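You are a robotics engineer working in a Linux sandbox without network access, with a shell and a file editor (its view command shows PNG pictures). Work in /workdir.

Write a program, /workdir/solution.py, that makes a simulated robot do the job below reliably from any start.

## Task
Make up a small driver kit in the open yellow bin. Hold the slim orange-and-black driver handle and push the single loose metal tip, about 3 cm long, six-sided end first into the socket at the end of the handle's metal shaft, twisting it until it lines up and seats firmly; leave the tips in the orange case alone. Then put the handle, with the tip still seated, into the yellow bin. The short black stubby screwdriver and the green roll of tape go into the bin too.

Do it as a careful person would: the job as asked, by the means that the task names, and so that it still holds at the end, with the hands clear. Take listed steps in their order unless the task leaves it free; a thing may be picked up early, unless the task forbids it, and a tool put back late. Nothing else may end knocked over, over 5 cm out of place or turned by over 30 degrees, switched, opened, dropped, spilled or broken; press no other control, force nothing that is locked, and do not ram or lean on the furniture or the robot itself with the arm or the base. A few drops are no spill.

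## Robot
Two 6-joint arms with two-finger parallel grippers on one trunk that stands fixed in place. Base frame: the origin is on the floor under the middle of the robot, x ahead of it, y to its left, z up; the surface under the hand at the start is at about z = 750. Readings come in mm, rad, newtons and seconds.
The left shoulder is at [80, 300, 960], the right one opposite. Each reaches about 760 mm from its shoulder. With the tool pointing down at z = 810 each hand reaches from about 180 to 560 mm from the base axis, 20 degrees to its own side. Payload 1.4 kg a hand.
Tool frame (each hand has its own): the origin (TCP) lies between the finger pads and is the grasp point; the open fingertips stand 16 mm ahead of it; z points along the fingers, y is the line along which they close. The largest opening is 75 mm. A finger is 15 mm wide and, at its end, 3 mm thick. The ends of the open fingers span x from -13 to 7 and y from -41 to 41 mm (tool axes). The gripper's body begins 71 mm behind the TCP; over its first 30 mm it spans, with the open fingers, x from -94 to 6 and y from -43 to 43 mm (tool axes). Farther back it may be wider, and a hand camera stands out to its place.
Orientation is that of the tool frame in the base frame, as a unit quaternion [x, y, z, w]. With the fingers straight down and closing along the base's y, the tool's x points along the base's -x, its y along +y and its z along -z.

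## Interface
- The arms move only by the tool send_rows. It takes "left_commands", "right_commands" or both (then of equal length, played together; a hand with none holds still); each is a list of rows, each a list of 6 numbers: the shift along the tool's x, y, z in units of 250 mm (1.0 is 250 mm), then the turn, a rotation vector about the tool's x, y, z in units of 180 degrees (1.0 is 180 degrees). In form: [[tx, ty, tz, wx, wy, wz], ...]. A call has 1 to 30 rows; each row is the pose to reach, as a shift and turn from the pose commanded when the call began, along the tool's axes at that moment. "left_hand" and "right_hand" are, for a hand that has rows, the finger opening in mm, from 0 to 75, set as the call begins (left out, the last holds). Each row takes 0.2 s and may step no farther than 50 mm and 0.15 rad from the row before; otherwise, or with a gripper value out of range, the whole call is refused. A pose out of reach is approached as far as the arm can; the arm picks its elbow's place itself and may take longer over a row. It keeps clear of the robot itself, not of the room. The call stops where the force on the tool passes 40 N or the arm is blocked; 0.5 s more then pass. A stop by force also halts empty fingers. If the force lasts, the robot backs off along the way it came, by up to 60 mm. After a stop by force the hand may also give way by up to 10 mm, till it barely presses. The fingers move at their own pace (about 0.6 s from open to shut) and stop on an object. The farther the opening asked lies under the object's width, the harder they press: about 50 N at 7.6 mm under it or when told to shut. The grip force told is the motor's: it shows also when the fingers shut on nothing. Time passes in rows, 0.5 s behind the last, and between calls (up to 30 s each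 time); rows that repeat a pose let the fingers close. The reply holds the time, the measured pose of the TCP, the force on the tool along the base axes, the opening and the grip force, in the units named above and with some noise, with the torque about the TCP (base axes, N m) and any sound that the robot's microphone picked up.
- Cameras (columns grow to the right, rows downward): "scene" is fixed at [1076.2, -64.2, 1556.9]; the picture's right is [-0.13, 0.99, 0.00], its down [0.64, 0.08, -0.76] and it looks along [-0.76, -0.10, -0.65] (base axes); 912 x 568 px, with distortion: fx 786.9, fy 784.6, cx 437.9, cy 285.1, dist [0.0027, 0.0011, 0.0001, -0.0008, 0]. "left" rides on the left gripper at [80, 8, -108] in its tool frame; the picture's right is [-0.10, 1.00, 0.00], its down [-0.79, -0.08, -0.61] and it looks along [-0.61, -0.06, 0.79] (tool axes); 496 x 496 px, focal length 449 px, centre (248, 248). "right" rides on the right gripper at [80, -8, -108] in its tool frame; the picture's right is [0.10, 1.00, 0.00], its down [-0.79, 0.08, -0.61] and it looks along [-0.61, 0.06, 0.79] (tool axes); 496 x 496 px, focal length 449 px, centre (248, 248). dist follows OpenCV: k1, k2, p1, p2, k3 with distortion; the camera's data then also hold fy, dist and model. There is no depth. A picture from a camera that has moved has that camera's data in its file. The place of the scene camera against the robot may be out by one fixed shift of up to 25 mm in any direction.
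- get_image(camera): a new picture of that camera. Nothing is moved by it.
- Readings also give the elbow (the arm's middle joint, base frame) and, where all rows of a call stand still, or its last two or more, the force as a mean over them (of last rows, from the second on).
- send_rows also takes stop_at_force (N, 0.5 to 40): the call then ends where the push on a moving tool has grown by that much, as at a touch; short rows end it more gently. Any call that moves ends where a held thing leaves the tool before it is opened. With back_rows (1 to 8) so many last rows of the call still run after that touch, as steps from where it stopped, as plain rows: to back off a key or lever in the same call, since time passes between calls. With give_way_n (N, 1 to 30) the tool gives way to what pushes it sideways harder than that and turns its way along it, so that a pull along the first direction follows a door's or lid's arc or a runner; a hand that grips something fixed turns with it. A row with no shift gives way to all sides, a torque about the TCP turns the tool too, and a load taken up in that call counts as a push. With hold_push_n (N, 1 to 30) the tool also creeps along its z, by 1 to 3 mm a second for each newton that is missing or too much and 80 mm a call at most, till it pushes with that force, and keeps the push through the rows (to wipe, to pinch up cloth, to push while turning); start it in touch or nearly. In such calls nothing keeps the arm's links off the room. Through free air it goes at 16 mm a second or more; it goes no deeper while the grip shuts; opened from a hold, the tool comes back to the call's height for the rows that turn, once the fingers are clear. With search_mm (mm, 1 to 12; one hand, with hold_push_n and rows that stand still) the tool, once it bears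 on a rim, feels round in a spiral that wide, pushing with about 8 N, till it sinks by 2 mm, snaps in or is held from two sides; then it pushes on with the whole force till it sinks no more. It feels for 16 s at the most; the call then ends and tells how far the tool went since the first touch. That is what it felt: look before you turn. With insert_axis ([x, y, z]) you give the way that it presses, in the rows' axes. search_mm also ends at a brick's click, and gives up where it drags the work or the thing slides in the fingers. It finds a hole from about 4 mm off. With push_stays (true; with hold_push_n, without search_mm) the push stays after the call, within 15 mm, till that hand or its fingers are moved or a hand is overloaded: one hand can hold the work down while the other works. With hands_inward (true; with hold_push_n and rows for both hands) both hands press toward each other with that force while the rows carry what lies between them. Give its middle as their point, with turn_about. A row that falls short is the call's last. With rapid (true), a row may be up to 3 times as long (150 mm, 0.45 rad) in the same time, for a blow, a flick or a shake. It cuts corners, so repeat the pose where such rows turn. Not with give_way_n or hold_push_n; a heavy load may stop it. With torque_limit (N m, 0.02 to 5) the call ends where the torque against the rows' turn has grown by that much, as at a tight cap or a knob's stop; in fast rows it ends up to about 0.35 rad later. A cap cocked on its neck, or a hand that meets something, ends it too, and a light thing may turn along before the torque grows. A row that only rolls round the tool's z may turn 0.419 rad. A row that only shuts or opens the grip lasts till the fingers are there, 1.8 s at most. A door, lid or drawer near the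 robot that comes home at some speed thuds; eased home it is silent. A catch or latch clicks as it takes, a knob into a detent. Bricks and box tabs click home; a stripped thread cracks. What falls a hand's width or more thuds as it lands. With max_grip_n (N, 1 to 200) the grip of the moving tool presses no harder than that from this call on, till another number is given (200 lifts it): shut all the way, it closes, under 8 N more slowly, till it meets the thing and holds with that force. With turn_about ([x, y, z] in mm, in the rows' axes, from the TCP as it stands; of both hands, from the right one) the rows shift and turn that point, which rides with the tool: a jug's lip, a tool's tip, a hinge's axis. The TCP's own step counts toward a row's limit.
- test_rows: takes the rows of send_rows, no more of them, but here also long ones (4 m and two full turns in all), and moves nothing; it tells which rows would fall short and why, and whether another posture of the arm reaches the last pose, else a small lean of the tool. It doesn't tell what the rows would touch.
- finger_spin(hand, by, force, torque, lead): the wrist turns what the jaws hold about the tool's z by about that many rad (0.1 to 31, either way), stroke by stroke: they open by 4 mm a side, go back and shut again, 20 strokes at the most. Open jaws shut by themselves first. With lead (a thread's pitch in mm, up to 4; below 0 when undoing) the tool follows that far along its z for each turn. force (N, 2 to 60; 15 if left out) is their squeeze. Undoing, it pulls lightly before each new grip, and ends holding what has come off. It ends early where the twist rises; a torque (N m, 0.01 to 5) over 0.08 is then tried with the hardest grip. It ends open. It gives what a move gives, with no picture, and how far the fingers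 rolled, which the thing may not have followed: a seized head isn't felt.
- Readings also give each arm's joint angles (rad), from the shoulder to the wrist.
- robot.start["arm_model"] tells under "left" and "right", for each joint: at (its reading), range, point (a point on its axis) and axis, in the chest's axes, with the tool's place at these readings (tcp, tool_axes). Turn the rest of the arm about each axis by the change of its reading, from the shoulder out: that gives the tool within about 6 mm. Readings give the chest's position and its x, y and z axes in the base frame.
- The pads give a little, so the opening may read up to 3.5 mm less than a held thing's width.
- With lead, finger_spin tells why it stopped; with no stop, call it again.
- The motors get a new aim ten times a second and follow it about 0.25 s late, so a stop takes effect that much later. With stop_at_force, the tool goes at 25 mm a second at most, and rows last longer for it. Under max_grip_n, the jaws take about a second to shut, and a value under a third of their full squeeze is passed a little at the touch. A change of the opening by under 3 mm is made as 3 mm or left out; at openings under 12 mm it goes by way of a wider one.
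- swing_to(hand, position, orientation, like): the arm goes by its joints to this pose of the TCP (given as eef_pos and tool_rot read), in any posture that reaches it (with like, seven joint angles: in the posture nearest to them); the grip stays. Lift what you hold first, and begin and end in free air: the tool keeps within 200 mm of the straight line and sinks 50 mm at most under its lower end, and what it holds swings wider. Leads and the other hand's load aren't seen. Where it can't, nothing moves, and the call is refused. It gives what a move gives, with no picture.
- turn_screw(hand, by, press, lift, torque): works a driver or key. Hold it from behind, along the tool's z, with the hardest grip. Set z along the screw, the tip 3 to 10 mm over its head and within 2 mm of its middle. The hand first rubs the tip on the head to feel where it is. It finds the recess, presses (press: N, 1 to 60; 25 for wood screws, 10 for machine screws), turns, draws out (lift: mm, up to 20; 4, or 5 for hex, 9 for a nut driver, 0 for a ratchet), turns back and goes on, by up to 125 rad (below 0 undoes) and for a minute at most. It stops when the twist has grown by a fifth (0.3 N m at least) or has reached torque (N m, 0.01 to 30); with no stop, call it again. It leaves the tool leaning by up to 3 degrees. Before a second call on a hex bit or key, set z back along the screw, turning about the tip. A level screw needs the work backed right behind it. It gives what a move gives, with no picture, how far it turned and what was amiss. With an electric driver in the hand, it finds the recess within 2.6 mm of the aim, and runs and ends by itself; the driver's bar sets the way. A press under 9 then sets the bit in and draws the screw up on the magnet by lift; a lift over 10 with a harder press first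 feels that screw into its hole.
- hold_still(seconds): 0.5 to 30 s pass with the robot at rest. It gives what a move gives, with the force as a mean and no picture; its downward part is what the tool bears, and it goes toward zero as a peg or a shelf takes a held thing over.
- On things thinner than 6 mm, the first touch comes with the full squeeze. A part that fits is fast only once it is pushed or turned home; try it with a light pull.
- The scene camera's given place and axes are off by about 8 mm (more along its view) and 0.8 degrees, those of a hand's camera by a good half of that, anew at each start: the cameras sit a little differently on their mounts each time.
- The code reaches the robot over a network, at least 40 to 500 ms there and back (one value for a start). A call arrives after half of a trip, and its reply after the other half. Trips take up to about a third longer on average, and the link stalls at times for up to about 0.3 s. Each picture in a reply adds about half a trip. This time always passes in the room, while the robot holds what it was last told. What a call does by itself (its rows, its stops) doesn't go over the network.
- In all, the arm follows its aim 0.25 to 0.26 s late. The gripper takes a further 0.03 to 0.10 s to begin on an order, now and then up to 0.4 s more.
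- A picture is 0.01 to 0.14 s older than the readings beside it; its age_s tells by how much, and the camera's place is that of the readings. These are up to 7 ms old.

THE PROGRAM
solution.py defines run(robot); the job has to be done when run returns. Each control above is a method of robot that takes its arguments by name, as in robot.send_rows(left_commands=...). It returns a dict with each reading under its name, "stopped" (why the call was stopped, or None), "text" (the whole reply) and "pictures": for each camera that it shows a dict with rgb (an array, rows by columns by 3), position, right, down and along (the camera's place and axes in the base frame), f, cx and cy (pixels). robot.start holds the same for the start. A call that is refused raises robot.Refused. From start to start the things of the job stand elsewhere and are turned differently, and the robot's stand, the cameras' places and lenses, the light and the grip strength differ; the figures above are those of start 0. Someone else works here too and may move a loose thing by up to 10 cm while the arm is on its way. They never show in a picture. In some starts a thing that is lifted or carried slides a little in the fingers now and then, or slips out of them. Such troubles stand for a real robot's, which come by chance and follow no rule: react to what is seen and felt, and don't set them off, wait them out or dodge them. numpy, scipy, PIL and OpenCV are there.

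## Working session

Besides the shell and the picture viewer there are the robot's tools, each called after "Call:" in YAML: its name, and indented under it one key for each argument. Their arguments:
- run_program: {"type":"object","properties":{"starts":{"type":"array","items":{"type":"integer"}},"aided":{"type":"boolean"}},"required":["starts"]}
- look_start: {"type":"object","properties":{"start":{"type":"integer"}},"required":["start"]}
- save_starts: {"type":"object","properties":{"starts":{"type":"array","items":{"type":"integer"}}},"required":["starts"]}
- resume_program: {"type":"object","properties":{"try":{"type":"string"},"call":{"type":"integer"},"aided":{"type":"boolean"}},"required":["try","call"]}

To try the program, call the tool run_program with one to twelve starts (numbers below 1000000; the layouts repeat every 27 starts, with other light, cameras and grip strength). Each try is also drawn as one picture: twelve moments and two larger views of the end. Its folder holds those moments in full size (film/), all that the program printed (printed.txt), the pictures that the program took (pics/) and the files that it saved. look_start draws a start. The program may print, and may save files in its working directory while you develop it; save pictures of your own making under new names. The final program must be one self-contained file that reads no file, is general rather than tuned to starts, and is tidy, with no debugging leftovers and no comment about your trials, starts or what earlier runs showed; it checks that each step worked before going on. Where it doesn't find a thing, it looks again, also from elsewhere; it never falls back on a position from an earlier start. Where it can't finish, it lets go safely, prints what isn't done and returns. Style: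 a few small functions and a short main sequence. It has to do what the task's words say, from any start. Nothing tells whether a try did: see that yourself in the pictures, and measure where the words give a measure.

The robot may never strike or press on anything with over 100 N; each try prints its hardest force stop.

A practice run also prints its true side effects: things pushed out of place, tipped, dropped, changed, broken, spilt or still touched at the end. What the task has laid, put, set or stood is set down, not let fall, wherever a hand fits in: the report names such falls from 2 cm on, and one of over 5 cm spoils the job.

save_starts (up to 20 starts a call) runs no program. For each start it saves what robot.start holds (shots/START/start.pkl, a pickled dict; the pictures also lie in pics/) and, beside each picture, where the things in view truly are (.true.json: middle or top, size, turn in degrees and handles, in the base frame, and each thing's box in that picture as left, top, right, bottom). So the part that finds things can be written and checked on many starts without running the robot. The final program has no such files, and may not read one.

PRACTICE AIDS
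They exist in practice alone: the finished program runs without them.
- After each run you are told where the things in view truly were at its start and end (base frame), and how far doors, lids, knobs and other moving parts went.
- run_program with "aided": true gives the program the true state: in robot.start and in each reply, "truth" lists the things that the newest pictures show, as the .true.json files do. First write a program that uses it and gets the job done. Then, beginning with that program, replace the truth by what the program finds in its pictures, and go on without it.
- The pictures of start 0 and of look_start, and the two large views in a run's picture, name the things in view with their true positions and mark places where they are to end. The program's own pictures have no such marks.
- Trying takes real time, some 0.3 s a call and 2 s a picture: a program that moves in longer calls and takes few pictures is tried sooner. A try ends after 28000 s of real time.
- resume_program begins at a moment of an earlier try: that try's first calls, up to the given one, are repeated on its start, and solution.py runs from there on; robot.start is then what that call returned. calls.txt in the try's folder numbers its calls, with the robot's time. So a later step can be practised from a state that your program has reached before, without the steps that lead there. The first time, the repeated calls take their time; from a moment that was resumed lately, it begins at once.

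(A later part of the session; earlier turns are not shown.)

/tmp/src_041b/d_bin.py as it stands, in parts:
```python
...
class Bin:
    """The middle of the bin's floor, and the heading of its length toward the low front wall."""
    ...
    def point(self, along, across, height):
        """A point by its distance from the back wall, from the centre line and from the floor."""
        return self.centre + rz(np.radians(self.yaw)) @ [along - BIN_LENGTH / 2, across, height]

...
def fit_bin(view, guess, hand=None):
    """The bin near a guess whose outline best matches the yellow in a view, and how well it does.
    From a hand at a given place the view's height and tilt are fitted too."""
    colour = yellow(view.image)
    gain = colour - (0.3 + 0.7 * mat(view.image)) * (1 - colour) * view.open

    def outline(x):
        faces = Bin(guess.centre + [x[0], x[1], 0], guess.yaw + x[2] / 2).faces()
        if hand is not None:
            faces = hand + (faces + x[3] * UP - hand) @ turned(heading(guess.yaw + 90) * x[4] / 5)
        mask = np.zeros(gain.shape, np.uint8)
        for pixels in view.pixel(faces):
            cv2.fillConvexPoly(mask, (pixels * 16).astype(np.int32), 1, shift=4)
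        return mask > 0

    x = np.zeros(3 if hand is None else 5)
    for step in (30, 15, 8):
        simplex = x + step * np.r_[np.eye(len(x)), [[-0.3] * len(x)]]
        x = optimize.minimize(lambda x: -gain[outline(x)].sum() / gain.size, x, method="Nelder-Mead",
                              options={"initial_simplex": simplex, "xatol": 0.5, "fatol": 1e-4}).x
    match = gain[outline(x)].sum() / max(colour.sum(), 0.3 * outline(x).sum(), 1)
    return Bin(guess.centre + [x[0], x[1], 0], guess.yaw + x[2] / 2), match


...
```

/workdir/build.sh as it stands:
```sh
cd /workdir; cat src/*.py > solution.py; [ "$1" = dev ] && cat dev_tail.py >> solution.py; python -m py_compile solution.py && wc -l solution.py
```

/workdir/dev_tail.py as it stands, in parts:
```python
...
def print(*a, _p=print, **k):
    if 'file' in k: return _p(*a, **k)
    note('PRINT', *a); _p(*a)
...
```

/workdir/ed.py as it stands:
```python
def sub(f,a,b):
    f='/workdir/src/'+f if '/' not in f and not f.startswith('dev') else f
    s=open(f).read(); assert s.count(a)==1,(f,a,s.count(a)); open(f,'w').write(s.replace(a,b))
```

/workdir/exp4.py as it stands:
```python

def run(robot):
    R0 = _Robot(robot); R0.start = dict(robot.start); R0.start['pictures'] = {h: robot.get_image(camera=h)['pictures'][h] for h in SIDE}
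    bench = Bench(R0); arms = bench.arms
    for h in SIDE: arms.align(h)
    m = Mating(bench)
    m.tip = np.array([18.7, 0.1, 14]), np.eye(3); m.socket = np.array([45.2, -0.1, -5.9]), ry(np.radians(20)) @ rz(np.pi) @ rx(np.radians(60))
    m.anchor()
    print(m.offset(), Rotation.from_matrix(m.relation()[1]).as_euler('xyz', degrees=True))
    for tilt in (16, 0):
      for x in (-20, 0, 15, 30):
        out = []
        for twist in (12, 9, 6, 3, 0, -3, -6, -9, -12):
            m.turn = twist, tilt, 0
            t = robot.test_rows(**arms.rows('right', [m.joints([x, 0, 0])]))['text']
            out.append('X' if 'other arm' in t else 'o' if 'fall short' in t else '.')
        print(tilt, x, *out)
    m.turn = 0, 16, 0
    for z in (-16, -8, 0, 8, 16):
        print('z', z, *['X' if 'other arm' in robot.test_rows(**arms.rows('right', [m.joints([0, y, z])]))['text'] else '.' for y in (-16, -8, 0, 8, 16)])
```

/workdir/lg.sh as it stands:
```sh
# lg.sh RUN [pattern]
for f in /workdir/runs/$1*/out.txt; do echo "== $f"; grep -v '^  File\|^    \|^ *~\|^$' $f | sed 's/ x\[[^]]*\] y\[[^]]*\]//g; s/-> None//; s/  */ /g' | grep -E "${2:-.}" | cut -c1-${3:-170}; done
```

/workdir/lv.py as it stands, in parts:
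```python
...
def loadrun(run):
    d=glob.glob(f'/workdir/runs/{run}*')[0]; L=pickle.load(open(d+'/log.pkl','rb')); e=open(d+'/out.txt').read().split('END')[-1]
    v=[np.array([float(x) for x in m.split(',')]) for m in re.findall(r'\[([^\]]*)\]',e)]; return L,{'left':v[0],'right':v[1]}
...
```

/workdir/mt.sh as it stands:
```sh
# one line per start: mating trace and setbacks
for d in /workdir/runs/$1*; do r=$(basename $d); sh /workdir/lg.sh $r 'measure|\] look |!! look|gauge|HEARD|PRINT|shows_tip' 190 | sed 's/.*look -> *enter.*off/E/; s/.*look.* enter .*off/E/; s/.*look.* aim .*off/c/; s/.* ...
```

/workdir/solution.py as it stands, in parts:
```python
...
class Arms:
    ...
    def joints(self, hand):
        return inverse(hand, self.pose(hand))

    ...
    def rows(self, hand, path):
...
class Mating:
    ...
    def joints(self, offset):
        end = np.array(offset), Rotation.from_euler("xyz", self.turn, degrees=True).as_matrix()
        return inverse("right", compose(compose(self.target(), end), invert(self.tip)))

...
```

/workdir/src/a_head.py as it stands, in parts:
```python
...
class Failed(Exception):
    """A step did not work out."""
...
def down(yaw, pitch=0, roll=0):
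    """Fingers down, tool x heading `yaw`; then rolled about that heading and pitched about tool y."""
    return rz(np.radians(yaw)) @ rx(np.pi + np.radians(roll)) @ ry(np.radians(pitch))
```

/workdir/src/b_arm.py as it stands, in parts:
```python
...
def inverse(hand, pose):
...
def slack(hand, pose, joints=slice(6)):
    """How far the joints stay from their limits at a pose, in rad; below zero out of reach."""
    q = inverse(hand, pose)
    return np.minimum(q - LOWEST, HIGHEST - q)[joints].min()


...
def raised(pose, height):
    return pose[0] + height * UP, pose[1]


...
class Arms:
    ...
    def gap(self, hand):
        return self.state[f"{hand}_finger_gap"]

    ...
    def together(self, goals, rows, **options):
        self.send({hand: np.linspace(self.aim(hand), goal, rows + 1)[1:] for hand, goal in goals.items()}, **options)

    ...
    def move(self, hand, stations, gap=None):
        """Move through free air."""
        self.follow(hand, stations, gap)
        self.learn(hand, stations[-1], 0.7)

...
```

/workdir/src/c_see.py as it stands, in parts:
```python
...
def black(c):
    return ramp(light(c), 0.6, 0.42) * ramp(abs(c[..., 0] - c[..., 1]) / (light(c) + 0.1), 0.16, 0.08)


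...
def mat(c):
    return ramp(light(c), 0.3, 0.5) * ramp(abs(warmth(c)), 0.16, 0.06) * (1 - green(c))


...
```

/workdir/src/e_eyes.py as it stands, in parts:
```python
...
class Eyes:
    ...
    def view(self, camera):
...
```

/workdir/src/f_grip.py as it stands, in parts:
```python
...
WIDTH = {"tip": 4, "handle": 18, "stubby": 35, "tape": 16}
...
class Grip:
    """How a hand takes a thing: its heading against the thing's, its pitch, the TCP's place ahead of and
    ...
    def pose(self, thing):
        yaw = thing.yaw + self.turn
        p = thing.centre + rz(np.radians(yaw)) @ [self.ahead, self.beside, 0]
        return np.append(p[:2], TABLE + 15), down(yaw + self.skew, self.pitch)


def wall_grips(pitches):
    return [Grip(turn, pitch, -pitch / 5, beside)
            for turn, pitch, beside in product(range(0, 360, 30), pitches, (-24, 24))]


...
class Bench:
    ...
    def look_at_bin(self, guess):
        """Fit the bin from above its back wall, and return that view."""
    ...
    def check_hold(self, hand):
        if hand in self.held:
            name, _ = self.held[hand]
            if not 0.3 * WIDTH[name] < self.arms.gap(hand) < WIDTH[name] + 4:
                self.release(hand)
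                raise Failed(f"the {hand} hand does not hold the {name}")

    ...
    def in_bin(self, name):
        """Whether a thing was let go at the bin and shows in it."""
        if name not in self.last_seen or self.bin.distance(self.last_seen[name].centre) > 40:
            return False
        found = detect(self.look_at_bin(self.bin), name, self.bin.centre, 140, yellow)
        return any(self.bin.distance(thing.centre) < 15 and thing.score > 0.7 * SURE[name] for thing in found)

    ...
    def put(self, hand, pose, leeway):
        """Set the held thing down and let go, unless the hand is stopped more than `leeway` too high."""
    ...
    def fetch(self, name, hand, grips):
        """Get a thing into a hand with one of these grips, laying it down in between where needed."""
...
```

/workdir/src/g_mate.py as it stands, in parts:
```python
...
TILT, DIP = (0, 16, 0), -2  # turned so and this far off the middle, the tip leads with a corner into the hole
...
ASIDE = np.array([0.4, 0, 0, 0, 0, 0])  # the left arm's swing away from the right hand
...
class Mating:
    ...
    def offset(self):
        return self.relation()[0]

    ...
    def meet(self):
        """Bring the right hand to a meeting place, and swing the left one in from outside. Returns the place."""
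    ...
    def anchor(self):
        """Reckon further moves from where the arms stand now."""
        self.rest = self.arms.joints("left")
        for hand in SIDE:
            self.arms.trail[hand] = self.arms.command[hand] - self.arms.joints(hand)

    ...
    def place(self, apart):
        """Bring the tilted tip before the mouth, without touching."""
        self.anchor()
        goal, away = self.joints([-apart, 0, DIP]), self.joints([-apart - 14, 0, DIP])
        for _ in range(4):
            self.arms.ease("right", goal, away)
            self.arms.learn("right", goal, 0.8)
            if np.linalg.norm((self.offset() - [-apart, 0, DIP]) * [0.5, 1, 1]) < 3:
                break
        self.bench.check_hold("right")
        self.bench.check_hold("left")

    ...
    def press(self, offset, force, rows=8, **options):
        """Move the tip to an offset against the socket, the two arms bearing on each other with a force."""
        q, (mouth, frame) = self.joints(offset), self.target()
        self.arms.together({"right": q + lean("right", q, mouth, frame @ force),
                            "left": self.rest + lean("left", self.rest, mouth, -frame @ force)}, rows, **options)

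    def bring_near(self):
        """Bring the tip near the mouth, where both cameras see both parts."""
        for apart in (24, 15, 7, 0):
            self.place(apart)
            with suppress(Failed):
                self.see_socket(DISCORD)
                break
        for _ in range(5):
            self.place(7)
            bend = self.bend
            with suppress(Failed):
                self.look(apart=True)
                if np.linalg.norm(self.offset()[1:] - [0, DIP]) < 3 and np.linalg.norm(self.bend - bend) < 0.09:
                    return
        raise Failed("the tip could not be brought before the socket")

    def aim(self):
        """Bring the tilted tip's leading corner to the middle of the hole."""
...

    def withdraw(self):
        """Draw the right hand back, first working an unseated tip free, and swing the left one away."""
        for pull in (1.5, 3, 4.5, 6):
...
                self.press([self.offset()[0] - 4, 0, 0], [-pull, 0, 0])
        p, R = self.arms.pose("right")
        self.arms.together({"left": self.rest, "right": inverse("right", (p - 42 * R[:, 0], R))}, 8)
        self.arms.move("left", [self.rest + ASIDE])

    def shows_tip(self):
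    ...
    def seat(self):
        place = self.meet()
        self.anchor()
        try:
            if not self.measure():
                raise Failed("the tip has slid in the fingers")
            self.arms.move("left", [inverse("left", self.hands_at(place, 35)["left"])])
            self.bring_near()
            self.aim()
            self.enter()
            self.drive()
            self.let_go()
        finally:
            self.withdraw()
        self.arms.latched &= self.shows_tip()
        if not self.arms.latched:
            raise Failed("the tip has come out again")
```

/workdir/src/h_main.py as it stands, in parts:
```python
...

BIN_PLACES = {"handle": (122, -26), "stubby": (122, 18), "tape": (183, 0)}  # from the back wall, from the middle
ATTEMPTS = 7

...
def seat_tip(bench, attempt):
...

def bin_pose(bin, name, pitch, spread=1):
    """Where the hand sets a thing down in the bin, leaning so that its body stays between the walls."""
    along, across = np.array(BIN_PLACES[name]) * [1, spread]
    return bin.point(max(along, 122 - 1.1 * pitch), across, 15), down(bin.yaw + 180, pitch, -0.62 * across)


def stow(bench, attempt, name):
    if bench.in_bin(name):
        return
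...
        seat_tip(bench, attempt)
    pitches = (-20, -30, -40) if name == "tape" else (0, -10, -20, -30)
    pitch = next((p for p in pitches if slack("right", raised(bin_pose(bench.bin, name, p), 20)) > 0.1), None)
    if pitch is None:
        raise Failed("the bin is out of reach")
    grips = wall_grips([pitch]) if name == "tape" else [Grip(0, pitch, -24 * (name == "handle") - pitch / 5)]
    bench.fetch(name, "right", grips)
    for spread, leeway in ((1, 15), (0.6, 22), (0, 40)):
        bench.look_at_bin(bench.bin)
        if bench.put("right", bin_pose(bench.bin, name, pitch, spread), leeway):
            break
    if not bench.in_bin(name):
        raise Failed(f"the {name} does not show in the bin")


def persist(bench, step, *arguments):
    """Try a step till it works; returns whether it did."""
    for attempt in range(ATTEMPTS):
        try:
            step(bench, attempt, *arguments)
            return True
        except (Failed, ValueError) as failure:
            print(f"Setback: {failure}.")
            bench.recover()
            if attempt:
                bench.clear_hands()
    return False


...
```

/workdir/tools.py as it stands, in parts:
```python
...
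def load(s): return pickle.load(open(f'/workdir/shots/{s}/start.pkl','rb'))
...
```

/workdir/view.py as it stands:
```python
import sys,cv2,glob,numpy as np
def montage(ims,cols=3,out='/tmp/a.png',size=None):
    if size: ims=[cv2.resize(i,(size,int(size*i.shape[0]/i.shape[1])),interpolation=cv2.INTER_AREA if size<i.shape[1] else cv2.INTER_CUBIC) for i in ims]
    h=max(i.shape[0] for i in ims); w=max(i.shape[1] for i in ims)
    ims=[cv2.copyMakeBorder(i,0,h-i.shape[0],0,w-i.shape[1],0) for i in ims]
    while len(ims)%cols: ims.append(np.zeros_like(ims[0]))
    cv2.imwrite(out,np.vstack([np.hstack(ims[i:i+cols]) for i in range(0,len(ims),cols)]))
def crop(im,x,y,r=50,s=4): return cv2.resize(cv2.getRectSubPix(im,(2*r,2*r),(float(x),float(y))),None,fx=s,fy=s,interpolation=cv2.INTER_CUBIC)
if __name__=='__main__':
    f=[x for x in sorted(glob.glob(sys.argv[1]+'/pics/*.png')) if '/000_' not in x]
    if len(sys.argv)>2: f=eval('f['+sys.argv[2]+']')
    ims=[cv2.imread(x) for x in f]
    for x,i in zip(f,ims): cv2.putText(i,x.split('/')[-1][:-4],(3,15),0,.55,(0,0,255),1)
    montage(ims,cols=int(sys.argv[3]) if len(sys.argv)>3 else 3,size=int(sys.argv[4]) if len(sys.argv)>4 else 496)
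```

Call:
resume_program:
  try: "061_start109"
  call: 148

```text
start 109: the program ran to its end; ended at 296 s after 101 calls; force stops 0; side effects: bit is still touched; bit handle is still touched; picture: runs/062_start109/film.png
truly, at the start (base frame, mm): bit handle middle [470.0, 150.0, 759.0], turned -90.0 degrees; parts bin middle [507.0, -278.0, 816.0], turned 91.0 degrees; insulating tape middle [366.0, -22.0, 759.0], turned -26.0 degrees; stubby screwdriver middle [428.0, 233.0, 766.0], turned -57.0 degrees; tweezers leg middle [602.0, 303.0, 754.0], turned to -0.0 degrees (shut 0.0, open 6.0); tweezers middle [608.0, 306.0, 754.0], turned 90.0 degrees; T10 star bit middle [430.0, -65.0, 752.0], turned -90.0 degrees; steel parts dish middle [680.0, 350.0, 759.0], turned 86.0 degrees; soldering iron plug middle [665.0, -420.0, 807.0], turned 90.0 degrees
truly, at the end (base frame, mm): bit handle middle [449.0, 11.0, 897.0], turned -135.0 degrees; parts bin middle [507.0, -278.0, 816.0], turned 91.0 degrees; insulating tape middle [366.0, -22.0, 759.0], turned -26.0 degrees; stubby screwdriver middle [428.0, 233.0, 766.0], turned -57.0 degrees; T10 star bit middle [387.0, 58.0, 886.0], turned -146.0 degrees; laptop bottom shell middle [781.0, 33.0, 775.0], turned 90.0 degrees; tweezers middle [608.0, 306.0, 754.0], turned 90.0 degrees; tweezers leg middle [602.0, 303.0, 754.0], turned to -0.0 degrees (shut 0.0, open 6.0); laptop display middle [796.0, 19.0, 758.0], turned 90.0 degrees; steel parts dish middle [680.0, 350.0, 759.0], turned 86.0 degrees; soldering iron cord middle [781.0, -227.0, 778.0]
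truly, parts that move: tweezers leg turns from 0 (shut) to 6 (open) degrees: -0 at the start, -0 to -0 on the way, -0 at the end
[-25.2   2.6   0.5] [-1.1 16.  -0.4]
16 -20 . . . . . . . . X
16 0 . . . . . . . . .
16 15 . . . . . . . . .
16 30 . . . . . . . . .
0 -20 . . . . . . . . .
0 0 . . . . . . . . .
0 15 . . . . . . . . .
0 30 . . . . . . . . .
z -16 . . . . .
z -8 . . . . .
z 0 . . . . .
z 8 . . . . .
z 16 . . . . .
```

```bash
cd /workdir; python - <<'EOF'
s=open('exp4.py').read()
s=s[:s.index("    for tilt in")]+'''    def t(x, y, z):
        t = robot.test_rows(**arms.rows('right', [m.joints([x, y, z])]))['text']
        return 'X' if 'other arm' in t else 'o' if 'fall short' in t else '.'
    for m.turn in ((-4, 16, 0), (6, 16, 0), (-4, 0, 0)):
        print(m.turn)
        for x in (-60, -45, -30, -15, 0, 15):
            print(x, *[''.join(t(x, y, z) for y in (-16, -8, 0, 8, 16)) for z in (-12, 0, 12)])
'''
open('exp4.py','w').write(s)
EOF
cat src/*.py dev_tail.py exp4.py > solution.py
```

```text
(no output)
```

Call:
resume_program:
  try: "061_start109"
  call: 148

```text
start 109: the program ran to its end; ended at 315 s after 274 calls; force stops 0; side effects: bit is still touched; bit handle is still touched; picture: runs/063_start109/film.png
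truly, at the start (base frame, mm): bit handle middle [470.0, 150.0, 759.0], turned -90.0 degrees; parts bin middle [507.0, -278.0, 816.0], turned 91.0 degrees; insulating tape middle [366.0, -22.0, 759.0], turned -26.0 degrees; stubby screwdriver middle [428.0, 233.0, 766.0], turned -57.0 degrees; tweezers leg middle [602.0, 303.0, 754.0], turned to -0.0 degrees (shut 0.0, open 6.0); tweezers middle [608.0, 306.0, 754.0], turned 90.0 degrees; T10 star bit middle [430.0, -65.0, 752.0], turned -90.0 degrees; steel parts dish middle [680.0, 350.0, 759.0], turned 86.0 degrees; soldering iron plug middle [665.0, -420.0, 807.0], turned 90.0 degrees
truly, at the end (base frame, mm): bit handle middle [449.0, 11.0, 897.0], turned -135.0 degrees; parts bin middle [507.0, -278.0, 816.0], turned 91.0 degrees; insulating tape middle [366.0, -22.0, 759.0], turned -26.0 degrees; stubby screwdriver middle [428.0, 233.0, 766.0], turned -57.0 degrees; T10 star bit middle [388.0, 58.0, 886.0], turned -147.0 degrees; laptop bottom shell middle [781.0, 33.0, 775.0], turned 90.0 degrees; tweezers middle [608.0, 306.0, 754.0], turned 90.0 degrees; tweezers leg middle [602.0, 303.0, 754.0], turned to -0.0 degrees (shut 0.0, open 6.0); laptop display middle [796.0, 19.0, 758.0], turned 90.0 degrees; steel parts dish middle [680.0, 350.0, 759.0], turned 86.0 degrees; soldering iron cord middle [781.0, -227.0, 778.0]
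truly, parts that move: tweezers leg turns from 0 (shut) to 6 (open) degrees: -0 at the start, -0 to -0 on the way, -0 at the end
[-24.8   2.6   0.5] [-1.1 16.  -0.4]
(-4, 16, 0)
-60 XXXXX XXXXX XXXXX
-45 XXXXX XXXXX XX...
-30 X.... ..... .....
-15 ..... ..... .....
0 ..... ..... .....
15 ..... ..... .....
(6, 16, 0)
-60 XXX.. XXX.. XX...
-45 XX... X.... .....
-30 ..... ..... .....
-15 ..... ..... .....
0 ..... ..... .....
15 ..... ..... .....
(-4, 0, 0)
-60 XXXXX XXX.. .....
-45 XXX.. X.... .....
-30 ..... ..... .....
-15 ..... ..... .....
0 ..... ..... .....
15 ..... ..... .....
```

```bash
cd /workdir; python - <<'EOF'
from lv import *
L,place=loadrun('061_start109'); ims=[]
for e in L:
    if e[0] in (58,63,65,68,90,92,95,126,128,132) and e[1]=='right':
        im=crop(np.ascontiguousarray(e[2]['rgb'][...,::-1]),245,215,60,3); cv2.putText(im,f'{e[0]}',(3,18),0,.6,(0,0,255),2); ims.append(im)
montage(ims,5,size=320)
EOF
```

```text
(no output)
```

View /tmp/a.png

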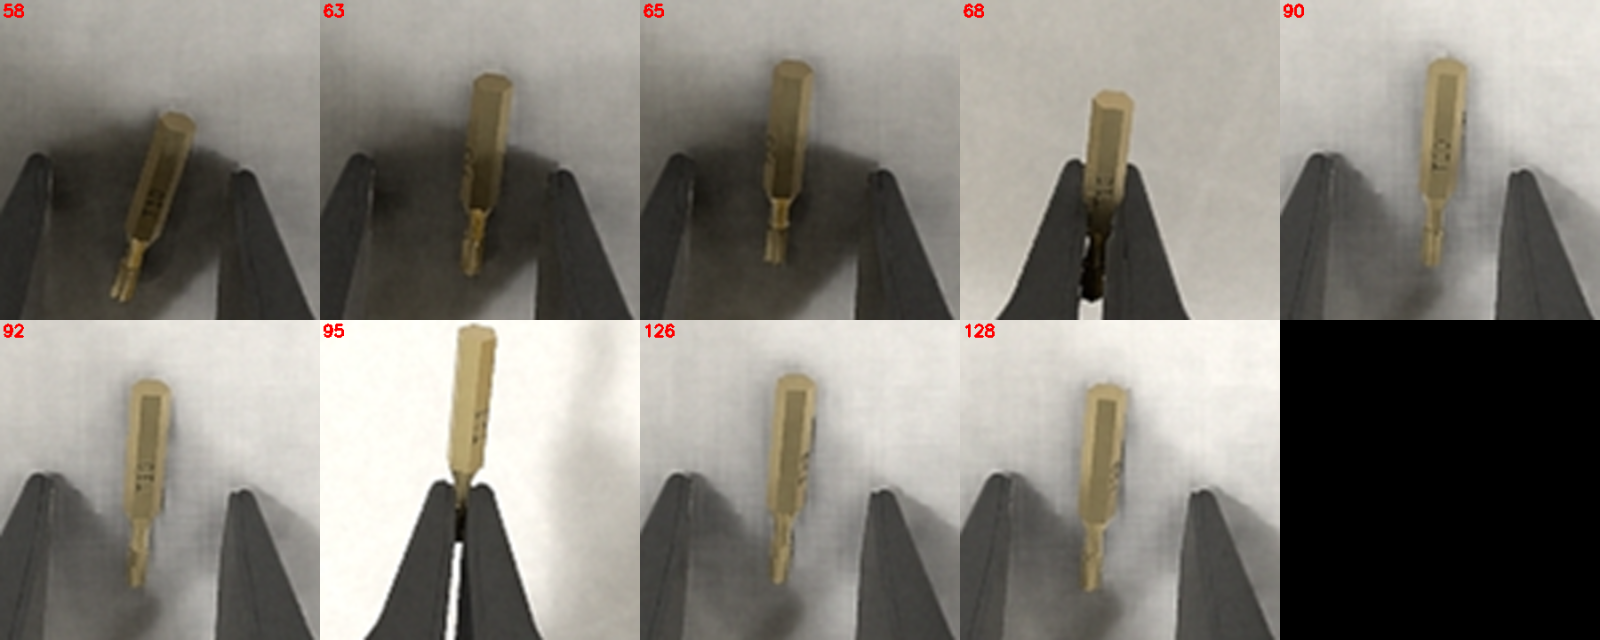

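```bash
cd /workdir; cat > /tmp/e.py <<'EOF'
from ed import sub
sub('d_bin.py',"(0.3 + 0.7 * mat(view.image)) * (1 - colour) * view.open","(0.3 + 0.7 * mat(view.image)) * (1 - colour) * (1 - black(view.image)) * view.open")
sub('f_grip.py',"0.3 * WIDTH[name] < self.arms.gap(hand)","0.55 * WIDTH[name] < self.arms.gap(hand)")
sub('g_mate.py',"self.joints([-apart - 14, 0, DIP])","self.joints([-apart - 8, 0, DIP])")
sub('g_mate.py',"for apart in (24, 15, 7, 0):","for apart in (22, 14, 7, 0):")
sub('g_mate.py','''    def withdraw(self):
        """Draw the right hand back, first working an unseated tip free, and swing the left one away."""
        for pull in (1.5, 3, 4.5, 6):
            if self.tip and "right" in self.bench.held and self.offset()[0] > -9:
                self.press([self.offset()[0] - 4, 0, 0], [-pull, 0, 0])
        p, R = self.arms.pose("right")
        self.arms.together({"left": self.rest, "right": inverse("right", (p - 42 * R[:, 0], R))}, 8)
        self.arms.move("left", [self.rest + ASIDE])
''','''    def withdraw(self, home):
        """Draw the right hand back, pulling harder while the tip sticks, and swing the left one away."""
        with suppress(Failed):
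            for pull in (1.5, 3, 4.5, 6):
                if self.tip and self.offset()[0] > -9:
                    self.press([self.offset()[0] - 4, 0, 0], [-pull, 0, 0])
        self.arms.together({"left": self.rest, "right": home}, 8)
        self.arms.move("left", [self.rest + ASIDE])
''')
sub('g_mate.py','''        place = self.meet()
        self.anchor()
''','''        place, home = self.meet(), self.arms.aim("right")
        self.anchor()
''')
sub('g_mate.py',"            self.withdraw()\n","            self.withdraw(home)\n")
EOF
PYTHONPATH=$PYTHONPATH:. python /tmp/e.py; ls runs | grep -E 'start(103|22|49|76)$'; ls shots
```

```text
019_start22
020_start22
040_start22
0
1
10
1001
1002
1003
1004
1005
1006
1007
1008
1009
1010
1011
1012
1013
1014
1015
1016
1017
1018
1019
1020
11
12
13
14
15
16
17
18
19
2
20
21
22
23
24
25
26
27
28
29
3
30
31
32
33
34
35
36
37
38
39
4
5
6
7
8
9
```

Call:
look_start:
  start: 103

```text
t: 0.0
left_eef_pos: [398.5, 300.3, 885.7]
left_tool_rot: [0.001, 1.0, -0.005, 0.004]
left_contact_force: [-0.1, 0.6, 0.3]
left_moment: [0.01, -0.02, -0.02]
left_finger_gap: 75.1
left_finger_force: 0.1
left_joint angles: [-0.005, 0.464, 0.0, 1.627, 1.042, 1.56, -0.007]
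left_elbow: [198.1, 301.1, 1195.9]
right_eef_pos: [398.7, -300.6, 884.4]
right_tool_rot: [0.0, 1.0, 0.004, 0.003]
right_contact_force: [0.7, -0.8, 0.7]
right_moment: [0.0, -0.01, 0.01]
right_finger_gap: 75.1
right_finger_force: 0.1
right_joint angles: [-0.005, 0.468, 0.0, 1.627, 1.04, 1.564, -0.005]
right_elbow: [199.0, -301.1, 1196.1]
chest position: [0.1, 0.2, 960.0]
chest axes: [[1.0, 0.0, 0.0], [0.0, 1.0, 0.0], [0.0, 0.0, 1.0]]
pictures: runs/064_start103/pics/000_scene.png, runs/064_start103/pics/000_right.png, runs/064_start103/pics/000_left.png
```

View /workdir/runs/064_start103/pics/000_scene.png

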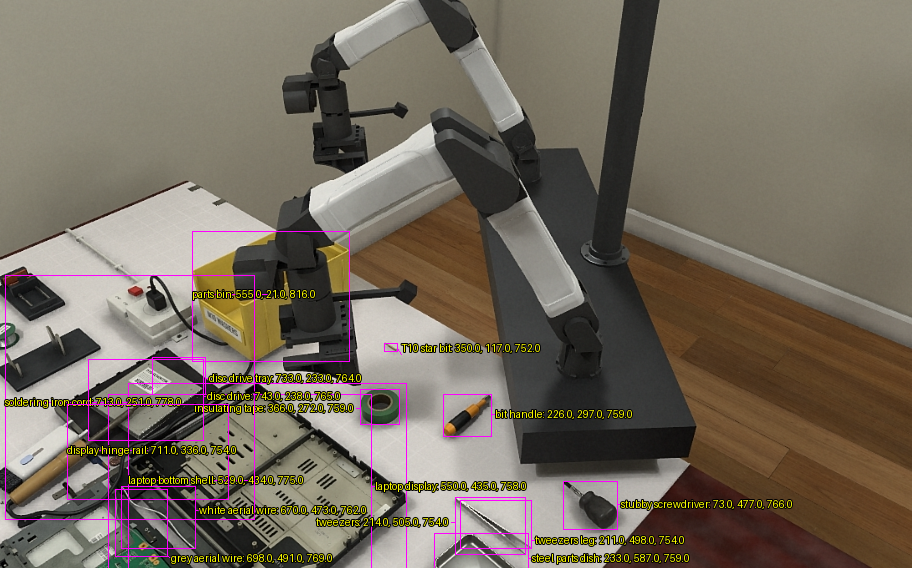

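```bash
cd /workdir; python - <<'EOF'
import json,glob
for s in list(range(0,40))+list(range(1001,1021)):
    out={}
    for f in glob.glob(f'shots/{s}/pics/*.true.json'):
        d=json.load(open(f))
        for t in (d if isinstance(d,list) else d.get('things',d)):
            n=t.get('name') or t.get('what')
            if n in('parts bin','bit handle','T10 star bit','stubby screwdriver','insulating tape'): out[n[:4]]=[round(x) for x in t.get('middle',[0,0])[:2]]+[round(t.get('turn',t.get('turn_deg',0)))]
    if s%27==22 or s>1000 and s<1005: print(s,s%27,out)
EOF
ls shots/22/pics; head -c 400 shots/22/pics/*scene.true.json
```

```text
22 22 {'bit ': [0, 0, 0], 'part': [0, 0, 0], 'insu': [0, 0, 0], 'stub': [0, 0, 0], 'T10 ': [0, 0, 0]}
1001 2 {'bit ': [0, 0, 0], 'part': [0, 0, 0], 'insu': [0, 0, 0], 'stub': [0, 0, 0], 'T10 ': [0, 0, 0]}
1002 3 {'bit ': [0, 0, 0], 'part': [0, 0, 0], 'insu': [0, 0, 0], 'stub': [0, 0, 0], 'T10 ': [0, 0, 0]}
1003 4 {'bit ': [0, 0, 0], 'part': [0, 0, 0], 'insu': [0, 0, 0], 'stub': [0, 0, 0], 'T10 ': [0, 0, 0]}
1004 5 {'bit ': [0, 0, 0], 'part': [0, 0, 0], 'insu': [0, 0, 0], 'stub': [0, 0, 0], 'T10 ': [0, 0, 0]}
000_left.json
000_left.png
000_left.true.json
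000_right.json
000_right.png
000_right.true.json
000_scene.json
000_scene.png
000_scene.true.json
{"time_s": 0.0, "things": [{"name": "bit handle", "centre": [226.0, 297.0, 759.0], "size": [18.0, 18.0, 104.0], "yaw": -45.0, "tilt": 90, "foot_top_z": [750.0, 768.0], "box": [373, 384, 431, 413]}, {"name": "parts bin", "centre": [555.0, 21.0, 816.0], "size": [150.0, 235.0, 125.0], "yaw": 136.0, "tilt": 2, "foot_top_z": [750.0, 882.0], "handles": [[635.0, 102.0, 821.0]], "box": [216, 197, 358, 274
```

```bash
cd /workdir; cat > /tmp/e.py <<'EOF'
from ed import sub
sub('h_main.py','''BIN_PLACES = {"handle": (122, -26), "stubby": (122, 18), "tape": (183, 0)}  # from the back wall, from the middle
''','''BIN_PLACES = {  # from the back wall and from the centre line; the later ones where something is in the way
    "handle": [(122, -26), (122, -16), (122, 0)],
    "stubby": [(122, 18), (122, 28), (122, 8)],
    "tape": [(187, 0), (196, 0), (191, 0)]}
''')
sub('h_main.py','''def bin_pose(bin, name, pitch, spread=1):''','''def bin_pose(bin, along, across, pitch):''')
sub('h_main.py','''    along, across = np.array(BIN_PLACES[name]) * [1, spread]
''','')
sub('h_main.py','''    pitches = (-20, -30, -40) if name == "tape" else (0, -10, -20, -30)
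    pitch = next((p for p in pitches if slack("right", raised(bin_pose(bench.bin, name, p), 20)) > 0.1), None)
''','''    pitches = range(-20 if name == "tape" else 0, -51, -5)
    reach = [slack("right", raised(bin_pose(bench.bin, *BIN_PLACES[name][1], pitch), 20)) for pitch in pitches]
    pitch = next((pitch for pitch, spare in zip(pitches, reach) if spare > 0.1), None)
''')
sub('h_main.py','''    for spread, leeway in ((1, 15), (0.6, 22), (0, 40)):''','''    for place, leeway in zip(BIN_PLACES[name], (15, 22, 40)):''')
sub('h_main.py','''bin_pose(bench.bin, name, pitch, spread)''','''bin_pose(bench.bin, *place, pitch)''')
EOF
PYTHONPATH=$PYTHONPATH:. python /tmp/e.py; python - <<'EOF'
from lv import *
np.set_printoptions(precision=2)
for c,y in (((555,21),46),((565,30),46),((557,-228),1),((557,-428),1)):
  b=Bin(np.array([*c,753.]),y)
  for n in BIN_PLACES:
    print(c,n,np.array([slack('right',raised(bin_pose(b,*BIN_PLACES[n][1],p),20)) for p in range(0,-61,-5)]))
EOF
```

```text
(555, 21) handle [-0.35 -0.35 -0.35 -0.35 -0.35 -0.35 -0.35 -0.04  0.21  0.36  0.48  0.57  0.64]
(555, 21) stubby [-0.35 -0.35 -0.35 -0.35 -0.35 -0.35 -0.35 -0.35  0.03  0.26  0.41  0.52  0.6 ]
(555, 21) tape [-0.35 -0.35 -0.35 -0.35 -0.35 -0.35 -0.35 -0.35 -0.35 -0.08  0.24  0.42  0.56]
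(565, 30) handle [-0.35 -0.35 -0.35 -0.35 -0.35 -0.35 -0.35 -0.35 -0.03  0.2   0.34  0.44  0.52]
(565, 30) stubby [-0.35 -0.35 -0.35 -0.35 -0.35 -0.35 -0.35 -0.35 -0.35  0.05  0.25  0.39  0.48]
(565, 30) tape [-0.35 -0.35 -0.35 -0.35 -0.35 -0.35 -0.35 -0.35 -0.35 -0.35  0.02  0.27  0.43]
(557, -228) handle [-0.35 -0.35  0.02  0.27  0.45  0.59  0.72  0.83  0.93  1.02  1.09  1.14  0.98]
(557, -228) stubby [-0.35 -0.19  0.17  0.37  0.53  0.67  0.78  0.88  0.97  1.05  1.12  1.08  0.93]
(557, -228) tape [-0.35 -0.35 -0.35 -0.35 -0.35  0.1   0.38  0.58  0.74  0.87  0.98  1.08  1.01]
(557, -428) handle [-0.35 -0.35  0.01  0.26  0.43  0.57  0.69  0.8   0.89  0.97  1.04  1.1   1.01]
(557, -428) stubby [-0.35 -0.35 -0.35 -0.06  0.23  0.41  0.56  0.69  0.81  0.9   0.99  1.06  1.05]
(557, -428) tape [-0.35 -0.35 -0.35 -0.35 -0.35 -0.14  0.25  0.47  0.65  0.79  0.9   1.01  1.07]
```

```bash
cd /workdir; cat > /tmp/e.py <<'EOF'
s=open('src/h_main.py').read()
def between(a,b,new):
    global s
    i=s.index(a); j=s.index(b,i) if b else len(s)
    s=s[:i]+new+s[j:]
between("BIN_PLACES","ATTEMPTS",'''BIN_PLACES = {  # from the back wall and from the centre line, the best first
    "handle": [(122, -26), (122, -14)],
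    "stubby": [(122, 18), (122, 28), (122, 6)],
    "tape": [(187, 0), (196, 0), (160, 0)]}
''')
between("def bin_pose","def persist",'''def bin_poses(bin, name, pitch):
    """Where the hand can set a thing down in the bin, leaning so that its body stays between the walls."""
    poses = [(bin.point(max(along, min(122 - 1.1 * pitch, 166)), across, 15), down(bin.yaw + 180, pitch, -0.62 * across))
             for along, across in BIN_PLACES[name]]
    return [pose for pose in poses if slack("right", raised(pose, 20)) > 0.04]


def stow(bench, attempt, name):
    if bench.in_bin(name):
        return
    if name == "handle" and not bench.arms.latched:
        seat_tip(bench, attempt)
    pitch = max(range(-20 if name == "tape" else 0, -46, -5), key=lambda pitch: len(bin_poses(bench.bin, name, pitch)))
    grips = wall_grips([pitch]) if name == "tape" else [Grip(0, pitch, -24 * (name == "handle") - pitch / 5)]
    bench.fetch(name, "right", grips)
    for leeway, k in product((15, 40), range(len(BIN_PLACES[name]))):
        bench.look_at_bin(bench.bin)
        if any(bench.put("right", pose, leeway) for pose in bin_poses(bench.bin, name, pitch)[k:k + 1]):
            break
    if "right" in bench.held or not bench.in_bin(name):
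        raise Failed(f"the {name} does not show in the bin")


''')
open('src/h_main.py','w').write(s)
EOF
PYTHONPATH=$PYTHONPATH:. python /tmp/e.py; sh build.sh dev
```

```text
1527 solution.py
```

Call:
run_program:
  starts: [103,113]

```text
start 103: the program ran to its end; ended at 2160 s after 1428 calls; force stops 0; side effects: none; picture: runs/065_start103/film.png
truly, at the start (base frame, mm): bit handle middle [226.0, 297.0, 759.0], turned -45.0 degrees; parts bin middle [555.0, 21.0, 816.0], turned 136.0 degrees; insulating tape middle [366.0, 272.0, 759.0], turned 56.0 degrees; stubby screwdriver middle [73.0, 477.0, 766.0], turned -57.0 degrees; laptop bottom shell middle [529.0, 434.0, 775.0], turned 135.0 degrees; T10 star bit middle [350.0, 117.0, 752.0], turned -45.0 degrees; laptop display middle [550.0, 435.0, 758.0], turned 135.0 degrees; tweezers middle [214.0, 505.0, 754.0], turned 135.0 degrees; tweezers leg middle [211.0, 498.0, 754.0], turned to -0.0 degrees (shut 0.0, open 6.0); soldering iron cord middle [713.0, 251.0, 778.0]; white aerial wire middle [670.0, 473.0, 762.0]; display hinge rail middle [711.0, 336.0, 754.0], turned -138.0 degrees; steel parts dish middle [233.0, 587.0, 759.0], turned 131.0 degrees; disc drive tray middle [733.0, 233.0, 764.0], slid to 0.0 (shut 0.0, open 95.0); grey aerial wire middle [698.0, 491.0, 769.0]; disc drive middle [743.0, 238.0, 765.0], turned 142.0 degrees
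truly, at the end (base frame, mm): bit handle middle [388.0, 152.0, 759.0], turned -118.0 degrees; parts bin middle [555.0, 29.0, 817.0], turned 136.0 degrees; insulating tape middle [341.0, 408.0, 780.0], turned 155.0 degrees; stubby screwdriver middle [294.0, 150.0, 766.0], turned -116.0 degrees; tweezers middle [214.0, 505.0, 754.0], turned 135.0 degrees; tweezers leg middle [211.0, 498.0, 754.0], turned to -0.0 degrees (shut 0.0, open 6.0); steel parts dish middle [233.0, 587.0, 759.0], turned 131.0 degrees; laptop bottom shell middle [523.0, 407.0, 775.0], turned 132.0 degrees; laptop display middle [550.0, 435.0, 758.0], turned 135.0 degrees; white aerial wire middle [671.0, 473.0, 762.0]; grey aerial wire middle [698.0, 491.0, 769.0]
truly, parts that move: tweezers leg turns from 0 (shut) to 6 (open) degrees: -0 at the start, -0 to -0 on the way, -0 at the end; disc drive tray slides from 0 (shut) to 95 (open) mm: 0 at the start, 0 to 0 on the way, 0 at the end; bench socket switch turns from -14 (shut) to 14 (open) degrees: -14 at the start, -14 to -14 on the way, -14 at the end; disc drive eject button slides from 0 (shut) to 2 (open) mm: -0 at the start, -0 to -0 on the way, -0 at the end; bit case lid turns from 0 (shut) to 180 (open) degrees: 180 at the start, 180 to 180 on the way, 180 at the end; multimeter dial turns from 0 (shut) to 120 (open) degrees: 0 at the start, 0 to 0 on the way, 0 at the end; fan rotor turns from 0 (shut) to 360 (open) degrees: 0 at the start, 0 to 0 on the way, 0 at the end
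Setback: the tip was not found.
Setback: the handle does not lie as it did.
Setback: the handle does not lie as it did.
Setback: the handle does not lie as it did.
Setback: the handle does not lie as it did.
Setback: the handle does not lie as it did.
Setback: the handle does not lie as it did.
Not done: the handle is not in the bin.
Setback: the stubby does not lie as it did.
Setback: the stubby does not lie as it did.
Setback: the stubby does not lie as it did.
Setback: the stubby does not lie as it did.
Setback: the stubby does not lie as it did.
Setback: the stubby does not lie as it did.
Setback: the stubby does not lie as it did.
Not done: the stubby is not in the bin.
Setback: there is no room to hand the tape over.
Setback: there is no room to hand the tape over.
Setback: there is no room to hand the tape over.
Setback: the tape was not found.
Setback: the tape was not found.
Setback: the tape was not found.
Setback: the tape was not found.
Not done: the tape is not in the bin.

start 113: the program ran to its end; ended at 637 s after 368 calls; force stops 0; side effects: none; picture: runs/065_start113/film.png
truly, at the start (base frame, mm): bit handle middle [470.0, 150.0, 759.0], turned -90.0 degrees; parts bin middle [507.0, -278.0, 816.0], turned 91.0 degrees; insulating tape middle [397.0, 214.0, 759.0], turned 165.0 degrees; stubby screwdriver middle [507.0, 369.0, 766.0], turned 6.0 degrees; tweezers leg middle [602.0, 303.0, 754.0], turned to -0.0 degrees (shut 0.0, open 6.0); tweezers middle [608.0, 306.0, 754.0], turned 90.0 degrees; T10 star bit middle [430.0, -65.0, 752.0], turned -90.0 degrees; steel parts dish middle [680.0, 350.0, 759.0], turned 86.0 degrees; small plastic cup middle [650.0, 530.0, 772.0], turned 90.0 degrees; soldering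 iron plug middle [665.0, -420.0, 807.0], turned 90.0 degrees; foam swab middle [668.0, 584.0, 753.0], turned 1.0 degrees; bench socket switch middle [665.0, -499.0, 789.0], turned to -14.0 degrees (shut -14.0, open 14.0)
truly, at the end (base frame, mm): bit handle middle [492.0, -303.0, 763.0], turned -91.0 degrees; parts bin middle [509.0, -275.0, 812.0], turned 91.0 degrees; insulating tape middle [573.0, -246.0, 763.0], turned -137.0 degrees; stubby screwdriver middle [492.0, -245.0, 770.0], turned 174.0 degrees; soldering iron plug middle [665.0, -420.0, 807.0], turned 90.0 degrees; tweezers leg middle [602.0, 303.0, 754.0], turned to -0.0 degrees (shut 0.0, open 6.0); tweezers middle [608.0, 306.0, 754.0], turned 90.0 degrees; bench socket switch middle [665.0, -499.0, 789.0], turned to -14.0 degrees (shut -14.0, open 14.0); small plastic cup middle [650.0, 530.0, 772.0], turned 90.0 degrees; foam swab middle [668.0, 584.0, 753.0], turned 1.0 degrees; steel parts dish middle [680.0, 350.0, 759.0], turned 86.0 degrees
truly, parts that move: tweezers leg turns from 0 (shut) to 6 (open) degrees: -0 at the start, -0 to -0 on the way, -0 at the end; bench socket switch turns from -14 (shut) to 14 (open) degrees: -14 at the start, -14 to -14 on the way, -14 at the end; disc drive tray slides from 0 (shut) to 95 (open) mm: 0 at the start, 0 to 0 on the way, 0 at the end; disc drive eject button slides from 0 (shut) to 2 (open) mm: -0 at the start, -0 to -0 on the way, -0 at the end; bit case lid turns from 0 (shut) to 180 (open) degrees: 180 at the start, 180 to 180 on the way, 180 at the end; multimeter dial turns from 0 (shut) to 120 (open) degrees: 0 at the start, 0 to 0 on the way, 0 at the end
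Setback: the right hand does not hold the tip.
```

```bash
cd /workdir; sh mt.sh 065 400; sh lg.sh 065_start103 'find|candidates.*-> \(.+\)|approach|sight |PRINT|choose|put|pick|look_at_bin' 140 | head -70
```

```text
065_start103 !! the tip was not found. M(43.7 f88.5 t18.1 0.) M(43.2 f91.7 t18.3 0.) P [-5. 3.2 3.1] P [-7.4 -0.9 -3.] c [-2.1 0.4 -3.5] c [-1.7 0.4 -3.1] c [-0.7 0.3 -2.7] c [-0.9 -0.5 -1.4] c [-0.5 -0.3 -1.5] E [1.5 0.1 -0.2] E [3.3 0.1 -0.2] g6.53 g8.48 snap g12.18 S True !! the handle does not lie as it did. !! the handle does not lie as it did. !! the handle does not lie as it did. !! the han

065_start113 !! the right hand does not hold the tip. M(38.5 f60.6 t19.5 -30.) M(40.7 f58.6 t19.7 -30.) P [-7.6 -0.1 -4.2] P [-6.5 -0.2 -1.6] c [-1.6 -2.8 -3.] c [-0.6 -1. -2.4] c [-0.5 -0. -1.9] E [-0.1 0.3 -1.5] E [2.4 -0. 0.1] g7.17 snap g12.65 S True 

== /workdir/runs/065_start103/out.txt
[10] look_at_bin bin[524.2 21.6] 43.6
[13] find handle
 [14] candidates handle [330. 50. 750.] 520 -> (handle[193.5 301.9] 226 s0.84, handle[216. 324.9] 40 s0.25) 
 [18] candidates handle [193.5 301.9 759. ] 160 -> (handle[238. 308.1] 218 s0.13, handle[256.9 322.5] 38 s0.12) 
 [22] candidates handle [193.5 301.9 759. ] 160 -> (handle[240.6 301. ] 219 s0.47, handle[264.7 358.2] 297 s0.11) 
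 [27] candidates handle [240.6 301. 759. ] 160 -> (handle[231. 307.6] 219 s0.90, handle[251.1 324.8] 36 s0.16) 
 [31] candidates handle [231. 307.6 759. ] 130 -> (handle[231.1 303.1] 219 s0.66, handle[246.4 363. ] 19 s0.16) 
[33] choose_grip handle[231.1 303.1] 219 s0.66 left (G(0,-20,7,0,0)) 
[34] choose_grip handle[231.1 303.1] 219 s0.66 left list30 -> G(0,20,-4.0,0,0) 
[34] approach left handle[231.1 303.1] 219 s0.66 G(0,20,-4.0,0,0)
 [38] sight left handle[231.1 303.1] 219 s0.66 -> handle[219.5 301.4] 219 s0.82 
 [40] sight left handle[219.5 301.4] 219 s0.82 -> handle[218.4 299.4] 219 s0.93 
[40] pick left handle[218.4 299.4] 219 s0.93 G(0,20,-4.0,0,0)
 [44] choose_place handle left G(0,20,-4.0,0,0) left (G(0,-20,7,0,0)) -> handle[330. 380.] 160 s0.00 
 [51] choose_place handle left G(0,20,-4.0,0,0) left (G(0,-20,7,0,0)) -> handle[300. 440.] 240 s0.00 
 [51] put left [302. 443.5 765. ] 25
[58] find handle
 [65] candidates handle [296.8 441.7 750. ] 160 -> (handle[294.6 453.1] 239 s0.99, handle[309.2 480.3] 56 s0.15) 
 [69] candidates handle [294.6 453.1 759. ] 130 -> (handle[285.8 453.1] 241 s1.00, handle[306.6 491.5] 66 s0.41) 
[70] choose_grip handle[285.8 453.1] 241 s1.00 left (G(0,-20,7,0,0)) -> G(0,-20,7,0,0) 
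[70] approach left handle[285.8 453.1] 241 s1.00 G(0,-20,7,0,0)
 [74] sight left handle[285.8 453.1] 241 s1.00 -> handle[285.3 451.1] 242 s0.86 
[74] pick left handle[285.3 451.1] 242 s0.86 G(0,-20,7,0,0)
[79] find tip
 [80] candidates tip [330. 50. 750.] 520 -> (tip[269.6 436.7] 81 s0.44, tip[730.9 248. ] 48 s0.42) 
 [88] candidates tip [269.6 436.7 752. ] 160 -> (tip[189.6 508.3] 263 s0.05, tip[390. 374.8] 27 s0.04) 
 [92] candidates tip [730.9 248. 752. ] 160 -> (tip[721.6 363.8] 61 s0.05) 
 [96] candidates tip [330. 50. 750.] 520 -> (tip[236.4 100.6] 310 s0.14, tip[368. 136.5] 268 s0.13) 
 [100] candidates tip [330. 50. 750.] 520 -> (tip[363.1 147.4] 132 s0.78, tip[444.5 22.4] 266 s0.11) 
 [104] candidates tip [363.1 147.4 752. ] 160 -> (tip[358.1 153.4] 133 s0.66, tip[197.9 143.7] 308 s0.10) 
 [108] candidates tip [330. 50. 750.] 520 -> (tip[ 480. -213.5] 309 s0.08, tip[ 384. -126.] 33 s0.06) 
 [112] candidates tip [330. 50. 750.] 520 -> (tip[555.4 -90.9] 20 s0.11, tip[ 431. -398.9] 183 s0.04) 
 [116] candidates tip [330. 50. 750.] 520 -> (tip[ 642.5 -469.6] 45 s0.14, tip[ 553.4 -367.5] 304 s0.12) 
 [120] candidates tip [330. 50. 750.] 520 -> (tip[ 240. -460.5] 130 s0.18, tip[ 225.6 -445.1] 315 s0.12) 
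 [128] candidates tip [330. 50. 750.] 520 -> (tip[ 370.5 -451.9] 304 s0.06, tip[ 283.5 -384. ] 205 s0.03) 
 [128] !! find Failed('the tip was not found')
[128] PRINT Setback: the tip was not found.
[132] find tip
 [133] candidates tip [330. 50. 750.] 520 -> (tip[318.5 123.5] 316 s0.60, tip[729. 243.9] 47 s0.41) 
 [138] candidates tip [318.5 123.5 752. ] 160 -> (tip[360.9 157.1] 133 s0.62, tip[167.8 177.7] 311 s0.18) 
 [142] candidates tip [330. 50. 750.] 520 -> (tip[370.5 134.9] 305 s0.18, tip[251.1 86.9] 138 s0.14) 
 [146] candidates tip [330. 50. 750.] 520 -> (tip[365.6 146.4] 134 s0.76, tip[166.5 92.5] 196 s0.07) 
 [150] candidates tip [365.6 146.4 752. ] 160 -> (tip[358.2 153.4] 133 s0.73, tip[196.7 145.5] 311 s0.10) 
 [154] candidates tip [358.2 153.4 752. ] 130 -> (tip[348.1 142.9] 133 s0.78) 
[155] choose_grip tip[348.1 142.9] 133 s0.78 right list7 -> G(0,0,-5.9,0,0) 
[155] approach right tip[348.1 142.9] 133 s0.78 G(0,0,-5.9,0,0)
 [160] sight right tip[348.1 142.9] 133 s0.78 -> tip[350.2 133.9] 134 s0.86 
 [162] sight right tip[350.2 133.9] 134 s0.86 -> tip[351.1 133.9] 135 s0.83 
[162] pick right tip[351.1 133.9] 135 s0.83 G(0,0,-5.9,0,0)
 [229] choose_place handle left G(0,-20,7,0,0) right (G(0,-40,-16.0,0,0)) -> handle[390. 140.] 240 s0.00 
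 [236] choose_place handle left G(0,-20,7,0,0) right (G(0,-40,-16.0,0,0)) -> handle[390. 140.] 240 s0.00 
 [239] put left [386.5 133.9 765. ] 25
[247] find handle
 [251] candidates handle [386.8 135. 750. ] 160 -> (handle[406. 138.4] 239 s0.96, handle[429.3 175.1] 57 s0.20) 
 [255] candidates handle [406. 138.4 759. ] 130 -> (handle[404.3 145. ] 239 s0.99, handle[434.4 176.6] 23 s0.23) 
[258] choose_grip handle[404.3 145. ] 239 s0.99 right (G(0,-40,-16.0,0,0)) -> G(0,-40,-16.0,0,0) 
[258] approach right handle[404.3 145. ] 239 s0.99 G(0,-40,-16.0,0,0)
 [263] !! sight Failed('the handle does not lie as it did')
[263] PRINT Setback: the handle does not lie as it did.
[276] find handle
 [280] candidates handle [404.3 145. 759. ] 160 -> (handle[405.7 139.6] 237 s0.98, handle[427.8 177.2] 63 s0.26) 
 [284] candidates handle [405.7 139.6 759. ] 130 -> (handle[401.8 143. ] 238 s0.99, handle[427.7 175.5] 41 s0.30) 
[287] choose_grip handle[401.8 143. ] 238 s0.99 right (G(0,-40,-16.0,0,0)) -> G(0,-40,-16.0,0,0) 
[287] approach right handle[401.8 143. ] 238 s0.99 G(0,-40,-16.0,0,0)
 [292] !! sight Failed('the handle does not lie as it did')
[292] PRINT Setback: the handle does not lie as it did.
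[305] find handle
 [309] candidates handle [401.8 143. 759. ] 160 -> (handle[403.4 138.9] 236 s0.97, handle[424.7 177.4] 65 s0.26) 
 [313] candidates handle [403.4 138.9 759. ] 130 -> (handle[400.2 142.4] 237 s0.99, handle[427.5 174. ] 39 s0.32) 
```

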